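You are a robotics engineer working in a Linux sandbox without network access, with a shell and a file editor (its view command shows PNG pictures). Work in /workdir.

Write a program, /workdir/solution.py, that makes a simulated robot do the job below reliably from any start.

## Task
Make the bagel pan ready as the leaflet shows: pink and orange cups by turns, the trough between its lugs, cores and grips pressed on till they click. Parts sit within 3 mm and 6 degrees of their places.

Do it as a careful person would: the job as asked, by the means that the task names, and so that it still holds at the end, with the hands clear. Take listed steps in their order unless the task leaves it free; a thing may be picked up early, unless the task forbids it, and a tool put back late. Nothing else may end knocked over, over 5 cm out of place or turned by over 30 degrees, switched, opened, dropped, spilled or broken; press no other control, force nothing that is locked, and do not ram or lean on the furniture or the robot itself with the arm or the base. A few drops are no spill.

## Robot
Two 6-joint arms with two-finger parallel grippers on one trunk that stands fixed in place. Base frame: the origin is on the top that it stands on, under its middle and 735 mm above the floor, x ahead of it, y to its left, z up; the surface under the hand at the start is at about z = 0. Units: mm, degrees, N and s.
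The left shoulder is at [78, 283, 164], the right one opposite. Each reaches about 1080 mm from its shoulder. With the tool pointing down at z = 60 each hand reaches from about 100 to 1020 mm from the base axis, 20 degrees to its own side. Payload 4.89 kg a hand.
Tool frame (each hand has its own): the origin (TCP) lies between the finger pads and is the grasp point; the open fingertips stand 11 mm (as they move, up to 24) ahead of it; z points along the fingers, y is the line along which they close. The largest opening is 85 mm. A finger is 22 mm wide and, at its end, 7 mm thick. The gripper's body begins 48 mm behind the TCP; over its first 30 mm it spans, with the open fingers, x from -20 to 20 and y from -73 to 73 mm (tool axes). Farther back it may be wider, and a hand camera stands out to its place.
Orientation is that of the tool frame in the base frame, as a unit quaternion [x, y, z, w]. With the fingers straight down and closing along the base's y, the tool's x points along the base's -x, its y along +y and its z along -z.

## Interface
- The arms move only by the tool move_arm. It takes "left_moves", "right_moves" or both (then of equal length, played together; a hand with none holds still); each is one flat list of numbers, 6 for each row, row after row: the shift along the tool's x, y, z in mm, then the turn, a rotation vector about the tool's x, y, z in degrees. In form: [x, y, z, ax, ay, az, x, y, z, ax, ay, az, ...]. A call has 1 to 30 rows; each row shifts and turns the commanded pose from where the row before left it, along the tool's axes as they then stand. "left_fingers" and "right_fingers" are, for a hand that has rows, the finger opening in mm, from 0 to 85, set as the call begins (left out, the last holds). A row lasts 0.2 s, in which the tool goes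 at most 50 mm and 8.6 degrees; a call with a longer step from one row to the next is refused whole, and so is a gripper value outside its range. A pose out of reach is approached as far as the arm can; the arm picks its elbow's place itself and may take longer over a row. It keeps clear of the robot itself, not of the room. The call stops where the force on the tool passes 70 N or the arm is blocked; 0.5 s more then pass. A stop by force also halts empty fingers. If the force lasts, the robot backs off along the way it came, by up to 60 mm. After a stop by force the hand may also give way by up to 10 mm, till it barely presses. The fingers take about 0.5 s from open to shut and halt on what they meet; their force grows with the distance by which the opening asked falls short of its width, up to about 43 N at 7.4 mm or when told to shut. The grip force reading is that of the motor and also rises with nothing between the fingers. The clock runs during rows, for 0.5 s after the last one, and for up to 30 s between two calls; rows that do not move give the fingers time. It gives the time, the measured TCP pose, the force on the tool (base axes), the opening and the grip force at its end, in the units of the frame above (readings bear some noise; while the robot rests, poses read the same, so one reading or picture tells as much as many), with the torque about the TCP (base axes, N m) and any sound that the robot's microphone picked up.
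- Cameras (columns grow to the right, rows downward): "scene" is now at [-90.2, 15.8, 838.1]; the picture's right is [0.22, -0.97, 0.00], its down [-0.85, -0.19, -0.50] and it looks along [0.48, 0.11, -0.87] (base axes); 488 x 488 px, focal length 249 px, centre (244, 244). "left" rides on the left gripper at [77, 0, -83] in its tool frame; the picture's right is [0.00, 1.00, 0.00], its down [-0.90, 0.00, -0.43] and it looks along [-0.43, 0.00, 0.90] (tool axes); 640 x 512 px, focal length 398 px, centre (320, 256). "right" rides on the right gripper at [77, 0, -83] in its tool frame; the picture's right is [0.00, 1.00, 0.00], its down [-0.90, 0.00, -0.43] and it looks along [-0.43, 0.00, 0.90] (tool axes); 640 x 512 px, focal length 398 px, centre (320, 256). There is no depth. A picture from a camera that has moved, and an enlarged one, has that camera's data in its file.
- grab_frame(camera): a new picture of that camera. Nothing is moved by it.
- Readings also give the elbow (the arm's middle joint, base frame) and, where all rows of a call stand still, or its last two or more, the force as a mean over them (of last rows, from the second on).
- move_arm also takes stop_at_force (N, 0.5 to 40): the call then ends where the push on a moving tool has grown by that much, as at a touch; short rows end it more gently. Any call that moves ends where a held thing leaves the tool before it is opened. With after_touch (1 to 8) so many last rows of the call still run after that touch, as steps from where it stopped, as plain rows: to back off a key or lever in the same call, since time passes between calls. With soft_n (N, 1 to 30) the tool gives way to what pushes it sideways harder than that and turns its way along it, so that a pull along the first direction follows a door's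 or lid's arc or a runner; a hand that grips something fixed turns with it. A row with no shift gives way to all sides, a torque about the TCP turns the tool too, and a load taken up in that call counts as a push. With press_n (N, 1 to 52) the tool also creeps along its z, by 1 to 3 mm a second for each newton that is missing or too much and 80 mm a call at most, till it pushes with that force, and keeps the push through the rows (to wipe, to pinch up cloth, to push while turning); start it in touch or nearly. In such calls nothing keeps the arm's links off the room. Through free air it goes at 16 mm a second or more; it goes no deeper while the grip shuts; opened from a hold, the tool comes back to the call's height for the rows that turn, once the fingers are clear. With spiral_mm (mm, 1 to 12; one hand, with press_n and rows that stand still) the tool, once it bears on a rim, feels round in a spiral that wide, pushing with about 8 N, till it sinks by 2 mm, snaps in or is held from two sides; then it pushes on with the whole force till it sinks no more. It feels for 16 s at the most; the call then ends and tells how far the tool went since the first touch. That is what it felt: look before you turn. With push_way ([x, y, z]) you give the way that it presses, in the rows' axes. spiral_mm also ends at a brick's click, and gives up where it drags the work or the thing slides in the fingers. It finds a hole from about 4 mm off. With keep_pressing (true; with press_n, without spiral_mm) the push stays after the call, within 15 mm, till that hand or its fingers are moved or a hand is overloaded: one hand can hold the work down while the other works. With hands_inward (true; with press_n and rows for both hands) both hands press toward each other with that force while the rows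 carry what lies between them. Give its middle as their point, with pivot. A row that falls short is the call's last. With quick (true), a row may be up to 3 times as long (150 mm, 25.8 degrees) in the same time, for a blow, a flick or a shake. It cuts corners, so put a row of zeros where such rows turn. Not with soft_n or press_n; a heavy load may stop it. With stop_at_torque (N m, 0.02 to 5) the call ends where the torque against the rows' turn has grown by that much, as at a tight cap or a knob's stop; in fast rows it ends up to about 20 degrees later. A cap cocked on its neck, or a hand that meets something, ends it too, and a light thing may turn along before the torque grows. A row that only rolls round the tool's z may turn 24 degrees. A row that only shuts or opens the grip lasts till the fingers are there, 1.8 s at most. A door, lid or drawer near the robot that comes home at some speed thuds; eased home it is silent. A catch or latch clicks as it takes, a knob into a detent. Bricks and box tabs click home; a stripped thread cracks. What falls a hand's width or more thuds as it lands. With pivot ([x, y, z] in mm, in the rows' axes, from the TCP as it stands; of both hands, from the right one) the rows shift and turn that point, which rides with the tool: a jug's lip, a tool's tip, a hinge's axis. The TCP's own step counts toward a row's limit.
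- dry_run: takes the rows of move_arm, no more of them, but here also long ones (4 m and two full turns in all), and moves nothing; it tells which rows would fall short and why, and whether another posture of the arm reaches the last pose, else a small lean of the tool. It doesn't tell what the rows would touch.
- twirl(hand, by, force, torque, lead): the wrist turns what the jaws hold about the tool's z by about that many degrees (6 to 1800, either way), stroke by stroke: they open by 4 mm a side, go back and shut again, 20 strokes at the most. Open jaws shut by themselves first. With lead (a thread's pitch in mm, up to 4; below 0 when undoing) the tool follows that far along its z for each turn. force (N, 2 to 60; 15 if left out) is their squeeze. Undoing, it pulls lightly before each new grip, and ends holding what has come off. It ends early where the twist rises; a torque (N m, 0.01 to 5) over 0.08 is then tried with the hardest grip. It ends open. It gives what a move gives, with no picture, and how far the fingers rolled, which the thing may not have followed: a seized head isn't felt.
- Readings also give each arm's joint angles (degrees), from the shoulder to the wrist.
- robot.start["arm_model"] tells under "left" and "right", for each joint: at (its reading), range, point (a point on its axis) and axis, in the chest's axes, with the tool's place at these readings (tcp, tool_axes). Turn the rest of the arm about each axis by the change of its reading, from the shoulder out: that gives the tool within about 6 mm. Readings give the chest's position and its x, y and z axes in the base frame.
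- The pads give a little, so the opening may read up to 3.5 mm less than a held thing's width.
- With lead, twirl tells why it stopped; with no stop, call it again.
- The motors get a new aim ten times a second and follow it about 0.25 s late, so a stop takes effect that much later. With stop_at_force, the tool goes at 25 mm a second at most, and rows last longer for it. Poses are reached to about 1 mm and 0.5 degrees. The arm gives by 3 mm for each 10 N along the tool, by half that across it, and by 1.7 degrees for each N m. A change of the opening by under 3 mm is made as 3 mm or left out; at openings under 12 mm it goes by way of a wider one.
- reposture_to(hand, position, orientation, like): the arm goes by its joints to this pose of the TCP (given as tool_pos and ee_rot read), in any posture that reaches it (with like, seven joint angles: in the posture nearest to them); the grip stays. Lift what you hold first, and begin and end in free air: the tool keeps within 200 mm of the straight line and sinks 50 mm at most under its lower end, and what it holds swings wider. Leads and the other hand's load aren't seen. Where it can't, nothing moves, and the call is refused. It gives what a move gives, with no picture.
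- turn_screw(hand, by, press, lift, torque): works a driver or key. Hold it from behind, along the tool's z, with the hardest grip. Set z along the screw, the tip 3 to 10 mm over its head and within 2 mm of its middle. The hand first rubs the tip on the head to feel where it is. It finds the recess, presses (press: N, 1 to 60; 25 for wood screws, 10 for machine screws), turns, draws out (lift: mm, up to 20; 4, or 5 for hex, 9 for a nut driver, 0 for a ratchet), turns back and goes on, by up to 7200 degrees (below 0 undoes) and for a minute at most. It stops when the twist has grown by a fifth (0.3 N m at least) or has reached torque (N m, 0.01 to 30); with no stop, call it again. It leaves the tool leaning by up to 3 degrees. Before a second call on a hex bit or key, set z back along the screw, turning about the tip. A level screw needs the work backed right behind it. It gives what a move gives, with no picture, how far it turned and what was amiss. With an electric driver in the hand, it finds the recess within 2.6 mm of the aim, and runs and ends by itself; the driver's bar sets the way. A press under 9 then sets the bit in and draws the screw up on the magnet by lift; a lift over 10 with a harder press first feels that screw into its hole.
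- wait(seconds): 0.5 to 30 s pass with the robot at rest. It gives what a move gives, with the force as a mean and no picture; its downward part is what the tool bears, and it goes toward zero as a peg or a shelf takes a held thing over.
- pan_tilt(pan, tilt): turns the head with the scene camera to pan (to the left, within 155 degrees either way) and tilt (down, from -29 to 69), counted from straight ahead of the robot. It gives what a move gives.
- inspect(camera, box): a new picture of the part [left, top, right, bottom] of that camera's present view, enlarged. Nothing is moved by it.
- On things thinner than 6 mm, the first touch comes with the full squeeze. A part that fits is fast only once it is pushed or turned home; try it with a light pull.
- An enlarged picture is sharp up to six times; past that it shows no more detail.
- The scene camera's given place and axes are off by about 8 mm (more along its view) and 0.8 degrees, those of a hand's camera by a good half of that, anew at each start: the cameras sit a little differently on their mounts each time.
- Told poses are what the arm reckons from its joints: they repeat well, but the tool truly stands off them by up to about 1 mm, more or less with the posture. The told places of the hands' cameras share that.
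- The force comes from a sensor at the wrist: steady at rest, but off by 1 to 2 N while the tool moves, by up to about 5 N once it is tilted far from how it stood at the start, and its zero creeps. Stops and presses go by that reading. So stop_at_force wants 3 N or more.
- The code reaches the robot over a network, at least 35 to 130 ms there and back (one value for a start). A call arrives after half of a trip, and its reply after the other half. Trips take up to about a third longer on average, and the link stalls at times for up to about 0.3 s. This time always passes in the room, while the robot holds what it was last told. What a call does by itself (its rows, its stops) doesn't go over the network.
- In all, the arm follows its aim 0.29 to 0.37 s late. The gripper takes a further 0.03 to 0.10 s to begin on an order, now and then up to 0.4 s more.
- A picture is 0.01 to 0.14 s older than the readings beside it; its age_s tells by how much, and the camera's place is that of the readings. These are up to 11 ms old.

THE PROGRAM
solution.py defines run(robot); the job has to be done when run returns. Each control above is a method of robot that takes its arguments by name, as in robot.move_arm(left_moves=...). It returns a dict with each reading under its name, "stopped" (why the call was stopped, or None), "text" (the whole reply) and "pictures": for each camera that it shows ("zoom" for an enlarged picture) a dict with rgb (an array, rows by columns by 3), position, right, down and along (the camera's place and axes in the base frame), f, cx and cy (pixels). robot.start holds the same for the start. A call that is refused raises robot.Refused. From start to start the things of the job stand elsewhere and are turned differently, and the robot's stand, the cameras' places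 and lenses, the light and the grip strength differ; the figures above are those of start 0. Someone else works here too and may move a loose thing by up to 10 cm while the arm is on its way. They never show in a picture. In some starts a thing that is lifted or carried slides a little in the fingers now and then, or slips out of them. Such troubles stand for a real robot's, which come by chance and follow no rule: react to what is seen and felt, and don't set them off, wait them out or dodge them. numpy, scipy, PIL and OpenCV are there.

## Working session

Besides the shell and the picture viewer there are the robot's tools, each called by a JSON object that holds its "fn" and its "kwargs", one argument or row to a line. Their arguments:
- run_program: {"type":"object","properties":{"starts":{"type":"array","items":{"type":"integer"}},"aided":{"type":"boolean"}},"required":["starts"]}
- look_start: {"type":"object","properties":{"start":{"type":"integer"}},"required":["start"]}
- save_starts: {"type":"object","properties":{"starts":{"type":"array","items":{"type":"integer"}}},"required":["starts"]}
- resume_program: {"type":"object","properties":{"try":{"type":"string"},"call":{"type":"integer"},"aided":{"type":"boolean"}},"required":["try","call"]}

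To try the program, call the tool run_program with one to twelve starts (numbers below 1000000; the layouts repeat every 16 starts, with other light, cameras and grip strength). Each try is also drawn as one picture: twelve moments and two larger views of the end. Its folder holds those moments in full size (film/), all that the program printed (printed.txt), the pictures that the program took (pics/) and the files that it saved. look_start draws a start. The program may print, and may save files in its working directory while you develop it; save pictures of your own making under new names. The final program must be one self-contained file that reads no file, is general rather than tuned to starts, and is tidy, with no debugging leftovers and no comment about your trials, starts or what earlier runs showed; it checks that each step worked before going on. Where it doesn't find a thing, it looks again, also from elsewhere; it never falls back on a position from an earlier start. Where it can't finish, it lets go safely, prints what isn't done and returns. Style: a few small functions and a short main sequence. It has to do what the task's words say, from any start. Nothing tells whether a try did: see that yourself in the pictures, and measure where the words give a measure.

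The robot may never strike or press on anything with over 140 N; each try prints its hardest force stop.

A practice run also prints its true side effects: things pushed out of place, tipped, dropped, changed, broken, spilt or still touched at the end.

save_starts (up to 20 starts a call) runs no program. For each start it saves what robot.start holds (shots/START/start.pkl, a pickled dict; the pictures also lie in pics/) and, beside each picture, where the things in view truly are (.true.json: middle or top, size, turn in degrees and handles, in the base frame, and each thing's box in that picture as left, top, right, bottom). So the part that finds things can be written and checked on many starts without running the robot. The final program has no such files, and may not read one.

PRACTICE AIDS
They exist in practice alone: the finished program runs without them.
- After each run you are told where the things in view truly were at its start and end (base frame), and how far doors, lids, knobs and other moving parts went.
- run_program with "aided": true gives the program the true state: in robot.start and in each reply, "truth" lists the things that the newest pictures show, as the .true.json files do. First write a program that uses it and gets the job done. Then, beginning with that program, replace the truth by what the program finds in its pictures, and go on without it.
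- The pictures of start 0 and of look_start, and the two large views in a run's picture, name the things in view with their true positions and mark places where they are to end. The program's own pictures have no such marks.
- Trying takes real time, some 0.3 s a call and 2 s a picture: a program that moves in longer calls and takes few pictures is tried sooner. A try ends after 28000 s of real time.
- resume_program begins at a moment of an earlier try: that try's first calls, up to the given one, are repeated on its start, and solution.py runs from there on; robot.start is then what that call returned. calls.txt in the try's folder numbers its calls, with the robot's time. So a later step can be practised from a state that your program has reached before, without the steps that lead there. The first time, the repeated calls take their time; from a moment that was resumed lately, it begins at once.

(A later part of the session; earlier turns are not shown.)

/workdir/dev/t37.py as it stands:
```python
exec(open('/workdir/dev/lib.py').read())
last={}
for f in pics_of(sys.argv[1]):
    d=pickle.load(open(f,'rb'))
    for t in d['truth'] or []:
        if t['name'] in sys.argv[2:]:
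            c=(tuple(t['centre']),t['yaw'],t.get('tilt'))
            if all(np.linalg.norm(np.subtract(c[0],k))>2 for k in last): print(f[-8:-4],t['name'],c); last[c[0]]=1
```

View /workdir/runs/039_start164/film.png

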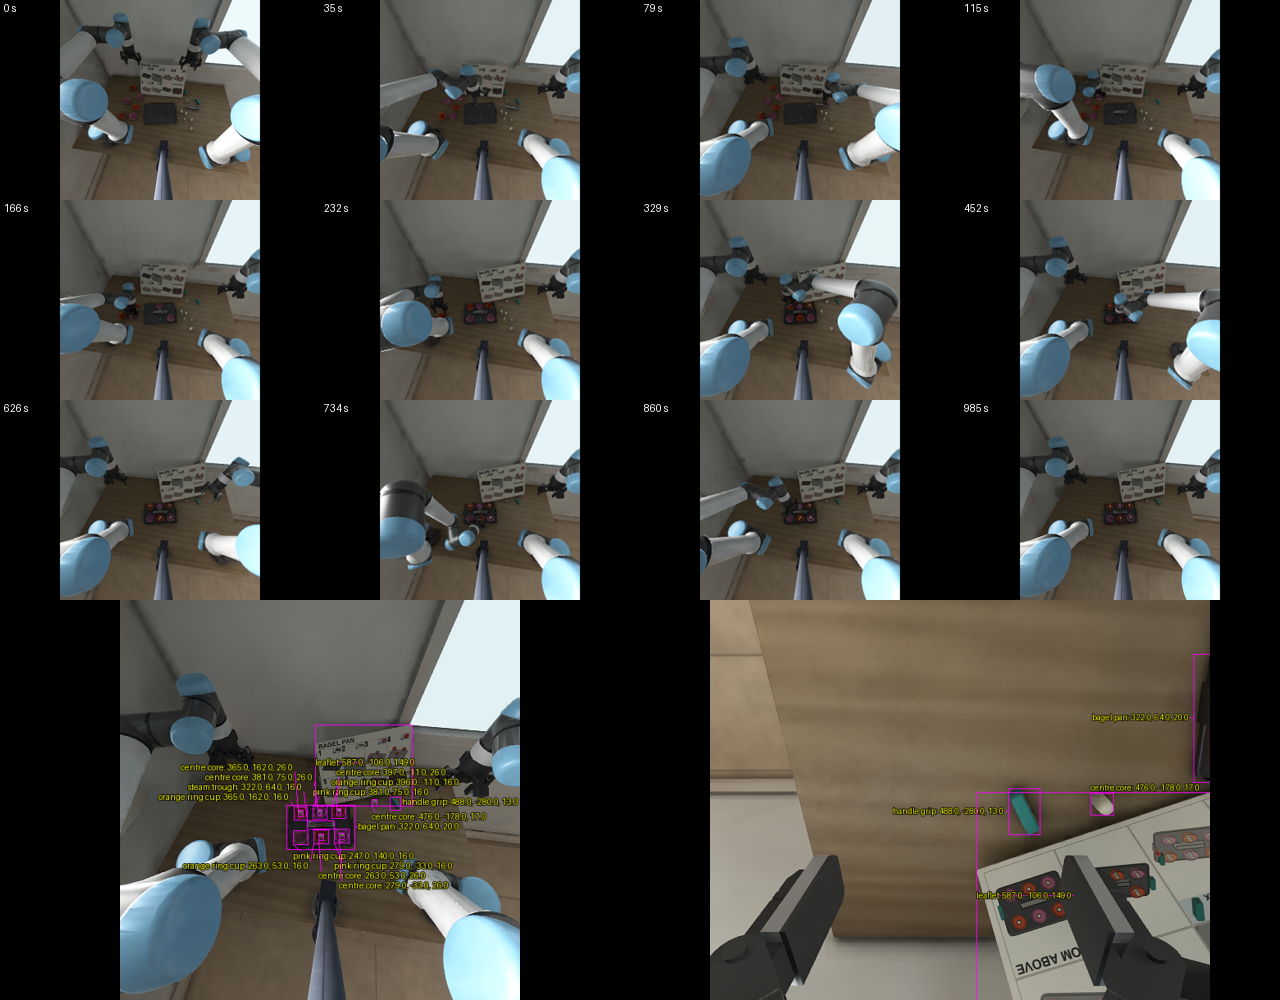

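```bash
cd /workdir && ls && cat dev/lg.sh && wc -l runs/039_start164/log.txt && ls runs/039_start164 | head -5 && python3 dev/t37.py runs/039_start164 leaflet | head -40
```

```text
__pycache__
build.sh
dev
final.sh
mont.py
pics
runs
shots
show_truth.py
solution.py
src
src_bak_028
src_bak_031
src_bak_034
start0
#!/bin/bash
# lg.sh RUN_START FROM TO
awk -v a=$2 -v b=$3 '$1 ~ /^[0-9]+$/ {n=$1} n>=a && n<=b' /workdir/runs/$1/log.txt | sed -E "s/ +/ /g; s/\[ /[/g; s/np.float64//g; s/; the commanded pose.*//; s/the force on the tool changed by as much as was asked/touch/; s/\((left|right) hand\)//; s/'(left|right)_fingers'/f/; s/'stop_at_force'/stop/" | cut -c1-${4:-170}
624 runs/039_start164/log.txt
calls.txt
film
film.png
log.txt
p007.pkl
```

```bash
cd /workdir && cat src/a_model.py
```

```text
"""Makes the bagel pan ready: trough, pink and orange cups by turns, cores, grips.

Lengths are in mm and angles in degrees. A pose is (x, y, z, yaw, pitch), of a tool or of the middle of a thing.
"""
from contextlib import suppress
from dataclasses import dataclass, field, replace

import cv2
import numpy as np
from scipy.ndimage import gaussian_filter1d
from scipy.spatial.transform import Rotation


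class Trouble(Exception):
    """A step did not work; the text says why."""


# ---------------------------------------------------------------- the things of the job

UP = np.array([0.0, 0.0, 1.0])
PAN_FLOOR, RIM_TOP, PIN_TOP, TAB_TOP = 4.0, 12.0, 24.0, 40.0
PINS = [(x, y) for x in (60, -60) for y in (88, 0, -88)]
TABS = [(0, 146.5), (0, -146.5)]
LEAFLET = (96.5, 210.0, 265.0, 0.58)  # half depth and half width of its foot, its height, and how it leans back
CARRY = 54.0  # all that lies on the table or sits on the pan is lower than this


def ring(half_x, half_y, radius, z, steps=7):
    """Points round a level rectangle with rounded corners."""
    turn = (np.linspace(0, 1, steps) + np.arange(4)[:, None]) * np.pi / 2
    x = np.array([[1], [-1], [-1], [1]]) * (half_x - radius) + radius * np.cos(turn)
    y = np.array([[1], [1], [-1], [-1]]) * (half_y - radius) + radius * np.sin(turn)
    return np.column_stack([x.ravel(), y.ravel(), np.full(x.size, z)])


def lathe(*profile, steps=9):
    return np.vstack([ring(r, r, r, z, steps) for r, z in profile])


WOOD, CREAM, GREY, ROSE, RUST, TEAL, SCREENED, SHINY = range(8)
# The logarithms of red and of blue over green, less those of the wood, and the mix of colours that shows an edge best.
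HUES = np.array([[0, 0], [-0.13, 0.15], [-0.185, 0.28], [0.33, 0.48], [0.62, -0.3], [-0.85, 0.2]], np.float32)
CONTRASTS = {CREAM: (-0.6, 0.6, 0.6), GREY: (-1, 0, 1), ROSE: (0.6, -1, 0.4), RUST: (0.6, -1, 0.4),
             TEAL: (-0.6, 1, -0.4), SHINY: (0.1, 0.1, 0.1)}


@dataclass(eq=False)
class Kind:
    name: str
    hue: int
    half: tuple  # half sizes; z is up when it is fitted
    outline: np.ndarray  # points whose hull is its silhouette
    pitches: tuple  # the ways in which it can rest
    hold: float  # height above its base at which the pads take it
    seats: list  # x, y, height of its base and yaw, in the pan's frame
    entry: float  # how far above its seat it may first meet the pan
    caught: float  # how far above its seat it stops at most once the seat has caught it
    push: float  # force with which it is slid onto its seat
    gives: float = 0.0  # how far the fingers may sink into it
    clicks: bool = False

    @property
    def round(self):
        return self.half[0] == self.half[1]


PAN_OUTLINE = ring(103.8, 144.8, 18, 10.2)
CUP = ((31.5, 31.5, 12), lathe((23.6, -12), (31.2, 9), (31.8, 10.2), (31.2, 11.5), (30, 12), steps=13), (0, 180), 21)
TROUGH = Kind("trough", GREY, (14, 60, 12), ring(13.8, 59.8, 5, 12), (0,), 19, [(0, 0, PAN_FLOOR, 0)], 7, 1.8, 4)
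PINK = Kind("pink cup", ROSE, *CUP, [(*p, PAN_FLOOR, 0) for p in PINS[1::2]], 20, 19.2, 3, 25)
ORANGE = Kind("orange cup", RUST, *CUP, [(*p, PAN_FLOOR, 0) for p in PINS[::2]], 20, 19.2, 3, 25)
CORE = Kind("core", CREAM, (9.5, 9.5, 17), lathe((9.5, -17), (9.5, 0), (9, 11.3), (7.5, 15.1), (4.1, 17.1), steps=7),
            (0, 90), 25, [(*p, 8.3, 0) for p in PINS], 16, 8, 8, clicks=True)
GRIP = Kind("grip", TEAL, (9, 31, 13),
            np.vstack([ring(4.8 + r, 26.8 + r, r, s * (8.8 + h), 4)
                       for r, h in ((4, 0), (3.5, 2), (2, 3.5), (0, 4)) for s in (1, -1)]),
            (0, 90, 180), 19, [(*p, 22, 90) for p in TABS], 18, 9, 8, clicks=True)
KINDS = (TROUGH, PINK, ORANGE, CORE, GRIP)  # in the leaflet's order


def wrap(angle, period=360):
    return (angle + period / 2) % period - period / 2


def axes(poses):
    """The axes of a thing at these poses, as columns."""
    yaw, pitch = np.radians(poses[..., 3]), np.radians(poses[..., 4])
    x = np.stack([np.cos(yaw) * np.cos(pitch), np.sin(yaw) * np.cos(pitch), -np.sin(pitch)], -1)
    y = np.stack([-np.sin(yaw), np.cos(yaw), 0 * yaw], -1)
    return np.stack([x, y, np.cross(x, y)], -1)


def tool_axes(poses):
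    """The axes of a tool at these poses: pitch 0 points down, and more pitch lifts the camera's side."""
    return axes(poses) * [-1, 1, -1]


def placed(points, pose):
    return np.asarray(points) @ axes(pose).T + pose[:3]


def raised(poses, height):
    return poses + np.array([0, 0, height, 0, 0])


def length(start, end):
    """How far apart two poses are, with turns counted in."""
    return np.linalg.norm((end - start) * [1, 1, 1, 1.5, 2], axis=-1)


def block(pose, half_x, half_y, radius, bottom, top, taper=0.0):
    """An upright obstacle; with taper it narrows along its x as it rises."""
    return [pose[0], pose[1], pose[3], half_x, half_y, radius, bottom, top, taper]


@dataclass(eq=False)
class Thing:
    kind: Kind
    pose: np.ndarray  # pitch 0 is upright, 90 on its side, 180 upside down
    seat: tuple = None
    detail: float = 0.0  # pixels to a millimetre, up to 2, in the picture that its pose comes from

    @property
    def half(self):
        """Half sizes as it lies."""
        return self.kind.half[::-1] if self.pose[4] == 90 else self.kind.half

    def block(self):
        x, y, z = self.half
        return block(self.pose, x, y, x if x == y else 3, 0, self.pose[2] + z)


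@dataclass
class Scene:
    """What is known to be on the table."""
    pan: np.ndarray = None
    leaflet: np.ndarray = None
    things: list = field(default_factory=list)
    failed: list = field(default_factory=list)  # tool poses from which a pick came to nothing
    blocked: list = field(default_factory=list)  # hands and tool poses at which an arm met something
    last_seen: dict = field(default_factory=dict)  # for a kind, where a thing of it went missing

    def seat_pose(self, kind, seat):
        x, y, base, yaw = seat
        return np.array([*placed([x, y, base + kind.half[2]], self.pan), self.pan[3] + yaw, 0])

    def move_pan(self, pose):
        """Takes the pan, which looks the same from both sides, and what sits on it to be at this pose."""
        if self.pan is not None:
            pose[3] = self.pan[3] + wrap(pose[3] - self.pan[3], 180)
        self.pan = pose
        for thing in self.things:
            if thing.seat:
                thing.pose = self.seat_pose(thing.kind, thing.seat)

    def loose(self, kind):
        return [t for t in self.things if t.kind is kind and not t.seat]

    def failures(self, thing):
        return sum(np.linalg.norm(pose[:2] - thing.pose[:2]) < 25 for pose in self.failed)

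    def forget(self, thing):
        self.things = [t for t in self.things if t is not thing]
        self.last_seen[thing.kind] = thing.pose

    def open_seats(self, kind):
        return [s for s in kind.seats if not any(t.kind is kind and t.seat == s for t in self.things)]

    def next_seat(self, kind):
        """The farthest open seat, but last of all one that would wall in a loose thing beside it."""
        def rank(seat):
            spot = self.seat_pose(kind, seat)[:2]
            return all(np.linalg.norm(t.pose[:2] - spot) > 85 for t in self.loose(kind)), spot[0]
        return max(self.open_seats(kind), key=rank)

    def lacks(self, kind):
        return len(self.loose(kind)) < len(self.open_seats(kind))

    def over_pan(self, point, margin=0.0):
        return self.pan is not None and (abs((point[:3] - self.pan[:3]) @ axes(self.pan))[:2]
                                         < np.array([104, 145]) + margin).all()

    def tall_blocks(self):
        """The head's mast, the leaflet, the walls behind and beside it, and the window's sill and frame."""
        blocks = [block(np.zeros(5), 54, 54, 54, 0, 44), block(np.zeros(5), 88, 27, 5, 85, 110)]
        if self.leaflet is not None:
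            depth, width, height, lean = LEAFLET
            x, y = self.leaflet[:2]
            top = [*placed([lean * height - depth, 0, 0], self.leaflet), self.leaflet[3]]
            blocks += [block(top, lean * height + 5, width + 4, 0, 0, height + 4, lean),
                       block([x + 600, y, 0, 0], 500, 2000, 0, 0, 2000),
                       block([x, y + 1100, 0, 0], 2000, 500, 0, 0, 2000),
                       block([x + 535, y - 1180, 0, 0], 500, 1000, 0, 190, 270),
                       block([x + 570, y - 1180, 0, 0], 500, 1000, 0, 190, 2000)]
        return blocks

    def low_blocks(self, without=()):
        """The pan and the parts."""
        def on_pan(x, y):
            return [*placed([x, y, 0], self.pan), self.pan[3]]
        return ([block(self.pan, 104, 145, 18, 0, PAN_FLOOR)]
                + [block(on_pan(100 * side, 0), 5, 140, 5, 0, RIM_TOP) for side in (1, -1)]
                + [block(on_pan(0, 141 * side), 99, 5, 5, 0, RIM_TOP) for side in (1, -1)]
                + [block(on_pan(*p), 3, 3, 3, 0, PIN_TOP) for p in PINS]
                + [block(on_pan(*p), 24, 2, 0, 0, TAB_TOP) for p in TABS]
                + [t.block() for t in self.things if t not in without])


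# ---------------------------------------------------------------- the robot's shape

SIDE = {"left": 1, "right": -1}
OTHER = {"left": "right", "right": "left"}
PARKED = {hand: np.array([370.0, 370 * side, 300, 0, 0]) for hand, side in SIDE.items()}
FEET = [block([60, 420 * side, 0, 0], 101, 101, 101, 0, 130) for side in SIDE.values()]  # with the robot's margin
ARM_MARGIN = 20.0  # kept between the room and the balls of an arm's links
POLE = np.array([[*p, 18] for p in np.linspace([8, 0, 50], [-90, 0, 830], 32)])
# Balls (x, y, z, radius) in the tool's frame; those of a finger count from its tip and its pad's face.
FINGER = np.array([[-7.5, 3.3, -4, 4.5], [7.5, 3.3, -4, 4.5], [0, 3.3, -4, 4.5], [-4, 6.5, -13, 8.5],
                   [4, 6.5, -13, 8.5], [-4, 6.5, -26, 8.5], [4, 6.5, -26, 8.5], [-5, 19, -49, 14],
                   [5, 19, -49, 14], [-8, 6, -50, 14], [8, 6, -50, 14]])
HAND = np.array([[0, 50, -58, 25], [0, -50, -58, 25], [0, 22, -78, 30], [0, -22, -78, 30], [82, 0, -93, 24],
                 [55, 0, -102, 20], [-43, 0, -90, 22], [-43, 0, -106, 22], [0, 0, -118, 45], [0, 0, -155, 45],
                 [0, 0, -195, 48], [0, 0, -250, 64]])


def fingertip(opening):
    """How far the fingertips stand ahead of the TCP."""
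    return 24.3 - 0.957 * (57.15 - np.sqrt(57.15 ** 2 - max(opening / 2 - 5.1, 0) ** 2))


def hand_balls(*openings):
    finger = np.vstack([FINGER + [0, opening / 2, fingertip(opening), 0] for opening in openings])
    return np.vstack([finger, finger * [1, -1, 1, 1], HAND])


def in_base(balls, poses):
    centres = balls[:, :3] @ tool_axes(poses).transpose(0, 2, 1) + poses[:, None, :3]
    return np.concatenate([centres, np.broadcast_to(balls[:, 3:], (len(poses), len(balls), 1))], -1)


def chain(start, end, count, radius):
    centres = np.linspace(start, end, count, axis=1)
    return np.concatenate([centres, np.full((*centres.shape[:2], 1), radius)], -1)


def arm_balls(hand, poses):
    """Balls of the wrist, the forearm and the root of an arm at these tool poses, and how far its joints are
    from their limits."""
    side, tool = SIDE[hand], tool_axes(poses)
    base = np.broadcast_to([60.0, 420 * side, 164], (len(poses), 3))
    wrist = poses[:, :3] - 242 * tool[..., 2]
    x, y, _ = (wrist - base).T
    heading = np.arctan2(y, x) + side * np.arcsin(np.minimum(134 / np.hypot(x, y), 1))
    ahead = np.column_stack([np.cos(heading), np.sin(heading), 0 * heading])
    inward = side * np.cross(ahead, UP)
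    link = side * np.cross(inward, tool[..., 2])
    link /= np.linalg.norm(link, axis=1, keepdims=True)
    forearm = wrist - 100 * link - 127 * inward
    out, high = ((forearm - base) * ahead).sum(1), forearm[:, 2] - 164
    span = np.hypot(out, high)
    lift = np.arctan2(high, out) + np.arccos(np.clip((425 ** 2 + span ** 2 - 392 ** 2) / (850 * span), -1, 1))
    elbow = base + 425 * (np.cos(lift)[:, None] * ahead + np.sin(lift)[:, None] * UP)
    roll = np.degrees(np.arccos(np.clip(-(link * tool[..., 0]).sum(1), -1, 1)))
    slack = np.min([span - 175, 790 - span, out, 164 - roll, 160 - abs(np.degrees(heading))], 0)
    root = [chain(base - 60 * UP, base, 2, 63), chain(base + 75 * inward, base + 145 * inward, 2, 63),
            chain(base + 138 * inward, elbow + 138 * inward, 8, 55)[:, 1:]]
    return (chain(wrist, wrist - 110 * link, 3, 50)[:, 1:],
            np.concatenate([chain(elbow, forearm, 7, 55), chain(forearm, forearm + 127 * inward, 3, 50)[:, 1:2]], 1),
            np.concatenate(root, 1), slack)


def all_balls(hand, pose, opening=85):
    *arm, _ = arm_balls(hand, pose[None])
    return np.concatenate([in_base(hand_balls(opening), pose[None]), *arm], 1)[0]


def ball_gaps(balls, others):
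    apart = balls[..., :, None, :3] - others[..., None, :, :3]
    return (np.linalg.norm(apart, axis=-1) - balls[..., :, None, 3] - others[..., None, :, 3]).min((-1, -2))


def block_gaps(balls, blocks):
    x, y, yaw, half_x, half_y, radius, bottom, top, taper = np.array(blocks, float).T
    dx, dy, z = balls[..., :1] - x, balls[..., 1:2] - y, balls[..., 2:3]
    cos, sin = np.cos(np.radians(yaw)), np.sin(np.radians(yaw))
    u = (abs(dx * cos + dy * sin) - half_x + radius + taper * np.minimum(z, top)) / np.hypot(1, taper)
    v = abs(dy * cos - dx * sin) - half_y + radius

    def outside(a, b):
        return np.hypot(np.maximum(a, 0), np.maximum(b, 0)) + np.minimum(np.maximum(a, b), 0)
    return (outside(outside(u, v) - radius, np.maximum(bottom - z, z - top)) - balls[..., 3:]).min((-1, -2))


def clearance(scene, hand, poses, balls, floor=CARRY - 4):
    """Room left at each tool pose, with these balls on the tool; below 0 the pose will not do."""
    wrist, forearm, root, slack = arm_balls(hand, poses)
    end = np.concatenate([in_base(balls, poses), wrist], 1)
    moving = np.concatenate([end, forearm], 1)
    padded = np.concatenate([end, forearm + [0, 0, 0, ARM_MARGIN]], 1)
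    other = all_balls(OTHER[hand], PARKED[OTHER[hand]])
    return np.min([slack, (padded[..., 2] - padded[..., 3]).min(1) - floor, ball_gaps(end, root) - 10,
                   block_gaps(end, FEET), ball_gaps(moving, POLE) - 18, ball_gaps(moving, other) - 25,
                   block_gaps(padded, scene.tall_blocks()),
                   *(length(poses, pose) - 35 for arm, pose in scene.blocked if arm == hand)], 0)


def unwound(hand, poses):
    """The same poses, with each yaw in the range through which the wrist can roll."""
    x, y, _ = (poses[..., :3] - 242 * tool_axes(poses)[..., 2] - [60, 420 * SIDE[hand], 0]).T
    heading = np.degrees(np.arctan2(y, x) + SIDE[hand] * np.arcsin(np.minimum(134 / np.hypot(x, y), 1)))
    return np.concatenate([poses[..., :3], (heading + wrap(poses[..., 3] - heading))[..., None], poses[..., 4:]], -1)
```

```bash
cd /workdir && cat src/b_plan.py
```

```text
# ---------------------------------------------------------------- planning

YAWS = wrap(np.arange(0.0, 360, 15))
PITCHES = (0, 10, -10, 20, -20, 30, -30, 40, 50)
CAMERA, SIGHT = np.array([77, 0, -83]), np.array([-0.31, 0, 0.95])  # in the tool's frame
TURNING_PITCHES = (-35, 55, -40, 50, -30, 60)


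def line(start, end, step=45.0, turn=7.5):
    """Poses from start to end, evenly spaced."""
    change = end - start
    count = max(np.linalg.norm(change[:3]) / step, np.linalg.norm(change[3:]) / turn, 1)
    return np.linspace(start, end, int(np.ceil(count)) + 1)


def routes(scene, hand, start, goal, balls):
    """Ways from start to goal that stay clear of everything, the short ones first."""
    least = min(0, clearance(scene, hand, np.array([start, goal]), balls).min()) - 1

    def free(a, b):
        return clearance(scene, hand, line(a, b, 15, 6), balls).min() >= least

    if free(start, goal):
        yield [goal]
    chance = np.random.default_rng(0)
    spread = chance.normal(size=(600, 5)) * [90, 90, 70, 35, 15] * chance.uniform(0.2, 1.6, (600, 1))
    spread[:, 2] = abs(spread[:, 2])
    vias = start + chance.uniform(0, 1, (600, 5)) * (goal - start) + spread
    vias = vias[(clearance(scene, hand, vias, balls) > 3) & (abs(vias[:, 4]) < 60)]
    leaving, arriving = [], []
    for via in vias[np.argsort(length(start, vias) + length(vias, goal))][:200]:
        leaves, arrives = free(start, via), free(via, goal)
        if leaves and arrives:
            yield [via, goal]
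        elif leaves:
            leaving.append(via)
            yield from ([via, b, goal] for b in arriving[:6] if free(via, b))
        elif arrives:
            arriving.append(via)
            yield from ([a, via, goal] for a in leaving[:6] if free(a, via))


@dataclass(eq=False)
class Grasp:
    hand: str
    thing: Thing
    pose: np.ndarray
    width: float
    cost: float = 0.0
    refused: bool = False  # by the robot, as out of reach

    @property
    def middle(self):
        """The thing's middle in the tool's frame."""
        return (self.thing.pose[:3] - self.pose[:3]) @ tool_axes(self.pose)

    @property
    def above(self):
        return raised(self.pose, CARRY)

    def outline(self, pose):
        """The thing's outline when the tool has this pose."""
        held = (placed(self.thing.kind.outline, self.thing.pose) - self.pose[:3]) @ tool_axes(self.pose)
        return held @ tool_axes(pose).T + pose[:3]

    def balls(self):
        """The hand with the thing in it."""
        radius = min(self.thing.kind.half)
        grid = np.stack(np.meshgrid([-1, 1], [-1, 0, 1], [-1, 1]), -1).reshape(-1, 3)
        inner = np.unique(grid * (np.array(self.thing.kind.half) - radius), axis=0)
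        centres = (placed(inner, self.thing.pose) - self.pose[:3]) @ tool_axes(self.pose)
        return np.vstack([hand_balls(self.width), np.column_stack([centres, np.full(len(centres), radius)])])


@dataclass(eq=False)
class Transfer:
    """One pick and place: onto a seat, or else onto the table."""
    grasp: Grasp
    release: np.ndarray  # of the tool
    target: np.ndarray  # of the thing
    seat: tuple
    cost: float

    @property
    def hover(self):
        return raised(self.release, CARRY - (self.seat[2] if self.seat else 0))


def cramped(thing):
    """Whether a thing lies so near the foot of an arm that closed fingers are kept from going there."""
    return block_gaps(np.array([[*thing.pose[:3], 0]]), FEET) < 22


def wide(thing, width):
    """Opening with which the fingers come down on a thing; wide open, they stand back and astride the foot."""
    return 85 if cramped(thing) else width + 11


def loosened(width):
    """Opening with which the fingers leave a thing."""
    return width + 7


def grasp_pose(thing, yaw, pitch, width, short, floor):
    """Where the tool takes a thing, with the fingers above floor; leaning, it takes it so far short of its middle."""
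    pose, base = np.array([*thing.pose[:3], yaw, pitch]), thing.pose[2] - thing.half[2]
    point = tool_axes(pose)[:, 2]
    lowest = max(base + 3, floor) - 9 * point[2] + 11 * abs(np.sin(np.radians(pitch)))
    pose[2] = max(base + thing.kind.hold * (thing.pose[4] != 90), lowest)
    pose[:2] += short * np.sign(pitch) * np.array([np.cos(np.radians(yaw)), np.sin(np.radians(yaw))])
    pose[:3] += point * (9 - fingertip(width))
    return pose


def landing_costs(scene, hand, poses, openings, rise, blocks):
    """How ill each pose suits for coming down on it from rise above; infinite where it will not do."""
    balls = hand_balls(*np.linspace(*openings, 2 + int(openings[0] - openings[1]) // 20))
    room = clearance(scene, hand, poses, hand_balls(openings[0]), 0)
    costs, good = np.full(len(poses), np.inf), room > 0
    if good.any():
        low = poses[good]
        links = np.concatenate(arm_balls(hand, low)[:2], 1) + [0, 0, 0, ARM_MARGIN]
        near = block_gaps(np.concatenate([in_base(balls, low), links], 1), blocks)
        above = np.min([clearance(scene, hand, raised(low, rise * part), hand_balls(openings[0]), -50)
                        for part in (0, 0.5, 1)], 0)
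        costs[good] = np.where((near > 0) & (above > 0), 4 * np.maximum(10 - near, 0) + np.maximum(25 - above, 0)
                               + 4 * np.maximum(6 - above, 0), np.inf)
    return costs


def grasps(scene, hand, thing, turning):
    """All the ways in which a hand can take a thing, or those that can also turn it up by a quarter."""
    x, y, _ = thing.half
    if turning:
        ways = [(180 * (pitch < 0), pitch, 2 * y) for pitch in TURNING_PITCHES]
    elif x == y:
        ways = [(yaw - thing.pose[3], pitch, 2 * y) for yaw in YAWS for pitch in PITCHES]
    else:
        skews = (0, 8, -8) if thing.kind.round and cramped(thing) else (0,)  # the fingers roll it straight
        ways = [(turn + skew, pitch, 2 * (x if turn % 180 else y))
                for turn in (0, 90, 180, 270) for skew in skews for pitch in PITCHES]
    found = []
    for shy, floor in [(0, 0), (6, 0), (11, RIM_TOP + 2)][:1 if turning else 2 + scene.over_pan(thing.pose, 20)]:
        for width in {w for *_, w in ways if w < 70}:
            poses = unwound(hand, np.array([
                grasp_pose(thing, thing.pose[3] + turn, pitch, width,
                           max(17.5 - x, 0) if turning else shy * (abs(pitch) >= 30), floor)
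                for turn, pitch, w in ways if w == width]))
            costs = landing_costs(scene, hand, poses, (wide(thing, width), width), CARRY, scene.low_blocks([thing]))
            costs += (0 if turning else abs(poses[:, 4]) + 10 * (poses[:, 4] < 0)) + 15 * (width > 2 * min(x, y))
            costs += 0.05 * abs(poses[:, 3]) + 40 * (thing.pose[1] * SIDE[hand] < -100) + shy + 5 * floor
            costs += sum(60 * (length(poses, pose) < 25) for pose in scene.failed)
            found += [Grasp(hand, thing, pose, width, cost) for pose, cost in zip(poses, costs) if cost < np.inf]
        if any(grasp.cost < 60 for grasp in found):
            break
    return sorted(found, key=lambda grasp: grasp.cost)


def release_poses(grasp, target, yaws):
    """The tool's poses at which a grasped thing is at the target, with each of these yaws."""
    pitch = grasp.pose[4] - (grasp.thing.pose[4] - target[4]) * np.sign(grasp.pose[4])
    poses = np.array([[0, 0, 0, grasp.pose[3] + yaw - grasp.thing.pose[3], pitch] for yaw in yaws])
    poses[:, :3] = target[:3] - tool_axes(poses) @ grasp.middle
    return unwound(grasp.hand, poses)


def transfer(scene, grasp, target, yaws, seat=None):
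    """The best way to bring a grasped thing to a target with one of these yaws, or None."""
    thing, hand, poses = grasp.thing, grasp.hand, release_poses(grasp, target, yaws)
    around = [t for t in scene.things if t is thing or seat and t.seat and t.seat[:2] == seat[:2]]
    costs = landing_costs(scene, hand, poses, (loosened(grasp.width), grasp.width), CARRY - (seat[2] if seat else 0),
                          scene.low_blocks(around))
    costs += 0.05 * abs(poses[:, 3]) + 0.05 * abs(poses[:, 3] - grasp.pose[3])
    best = np.argmin(costs)
    if costs[best] < np.inf:
        return Transfer(grasp, poses[best], np.array([*target[:3], yaws[best], target[4]]), seat,
                        grasp.cost + costs[best])
    return None


def varied(options, count):
    """The first few grasps, with no more than two of a sort."""
    sorts, kept = [], []
    for grasp in options:
        sort = (grasp.pose[4], grasp.width)
        if sorts.count(sort) < 2:
            sorts.append(sort)
            kept.append(grasp)
    return kept[:count]


def onto_seat(scene, grasp, seat):
    target = scene.seat_pose(grasp.thing.kind, seat)
    return transfer(scene, grasp, target, YAWS if grasp.thing.kind.round else target[3] + np.array([0, 180]), seat)


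def free_spots(scene, hand, thing):
    """Places on the table with room all round, in easy reach of the hand, the nearest first."""
    spots = np.array([[x, y * SIDE[hand], 10, max(thing.kind.half)]
                      for x in range(170, 620, 25) for y in range(-100, 520, 25)], float)
    room = block_gaps(spots[:, None], scene.low_blocks([thing]))
    far = block_gaps(spots[:, None], scene.tall_blocks() + FEET + scene.low_blocks()[:1])
    reach = np.hypot(spots[:, 0] - 60, spots[:, 1] - 420 * SIDE[hand])
    costs = (np.linalg.norm(spots[:, :2] - thing.pose[:2], axis=1) + 8 * np.maximum(45 - room, 0)
             + 2 * np.maximum(290 - reach, 0) + 2 * np.maximum(100 - far, 0))
    kept = []
    for spot in spots[np.argsort(costs)][(np.minimum(room, far) > 20)[np.argsort(costs)], :2]:
        if all(np.linalg.norm(spot - other) > 60 for other in kept):
            kept.append(spot)
    return kept[:6]


def onto_table(scene, grasp, spot, pitch):
    target = np.array([*spot, grasp.thing.kind.half[0 if pitch == 90 else 2], 0, pitch])
    move = transfer(scene, grasp, target, YAWS)
    return move and replace(move, cost=move.cost + 0.1 * np.linalg.norm(spot - grasp.thing.pose[:2]))


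def direct_transfers(scene, thing, seat):
    """Transfers that put a thing on its seat, or else turn it a quarter toward upright, the best first."""
    moves = []
    for hand in sorted(SIDE, key=lambda h: -SIDE[h] * thing.pose[1]):
        if moves and min(move.cost for move in moves) < 60:
            break
        options = grasps(scene, hand, thing, thing.pose[4] > 0)
        if thing.pose[4] == 0:
            moves += filter(None, (onto_seat(scene, grasp, seat) for grasp in varied(options, 12)))
        elif options:
            moves += filter(None, (onto_table(scene, grasp, spot, thing.pose[4] - 90)
                                   for spot in free_spots(scene, hand, thing) for grasp in options[:4]))
    return sorted(moves, key=lambda move: move.cost)


def sure_transfers(scene, thing, seat):
    """Direct transfers in which leaning fingers neither tip a soft thing nor turn one so near the pan that it could
    fall on it. None start where picks keep failing, and the trough, whose seating is told by the height of the
    hand, has to come from the bare table."""
    def risky(move):
        if move.seat:
            return thing.kind.gives and abs(move.grasp.pose[4]) > 30
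        return any(scene.over_pan(point, 50) for point in np.linspace(thing.pose, move.target, 4)[1:])
    if scene.failures(thing) > 1 or thing.kind is TROUGH and scene.over_pan(thing.pose, 55):
        return []
    return [move for move in direct_transfers(scene, thing, seat) if not risky(move)]


def shifts(scene, thing, seat):
    """Transfers that put a thing down elsewhere, where a sure transfer can take it."""
    for hand in sorted(SIDE, key=lambda h: -SIDE[h] * thing.pose[1]):
        options = varied(grasps(scene, hand, thing, False), 10)
        for spot in free_spots(scene, hand, thing) if options else []:
            target = np.array([*spot, thing.half[2], 0, thing.pose[4]])
            for yaw in (0, 45, -45, 90, -90, 135, -135, 180):
                moves = (transfer(scene, grasp, target, [yaw]) for grasp in [g for g in options if not g.refused][:3])
                if move := next(filter(None, moves), None):
                    after = replace(thing, pose=move.target)
                    if sure_transfers(replace(scene, things=[after if t is thing else t for t in scene.things]),
                                      after, seat):
                        yield move


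def clearings(scene, thing):
    """Transfers that put a thing down on any free place, the best first."""
    moves = [onto_table(scene, grasp, spot, thing.pose[4]) for hand in SIDE
             for spot in free_spots(scene, hand, thing)[:2] for grasp in varied(grasps(scene, hand, thing, False), 4)]
    return sorted(filter(None, moves), key=lambda move: move.cost)


def making_room(scene, thing, _):
    """Transfers that take a loose neighbour away from a thing."""
    for other in scene.things:
        if other is not thing and not other.seat and block_gaps(np.array([[*other.pose[:3], max(other.half[:2])]]),
                                                                [thing.block()]) < 18:
            yield from clearings(scene, other)[:3]


def viewpoints(scene, hand, point, distance, yaws=YAWS, pitches=(25, 10, 40, 0)):
    """Tool poses from which the hand's camera has this point in view above the fingers, the best first."""
    poses = np.array([[0, 0, 0, yaw, pitch] for yaw in yaws for pitch in pitches], float)
    liking = np.array([0.1 * abs(wrap(yaw - yaws[0])) + 5 * rank for yaw in yaws for rank in range(len(pitches))])
    poses[:, :3] = point - tool_axes(poses) @ (CAMERA + distance * SIGHT)
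    poses = unwound(hand, poses)
    room = clearance(scene, hand, poses, hand_balls(85))
    return [poses[i] for i in np.argsort(liking + np.maximum(20 - room, 0)) if room[i] > 0]
```

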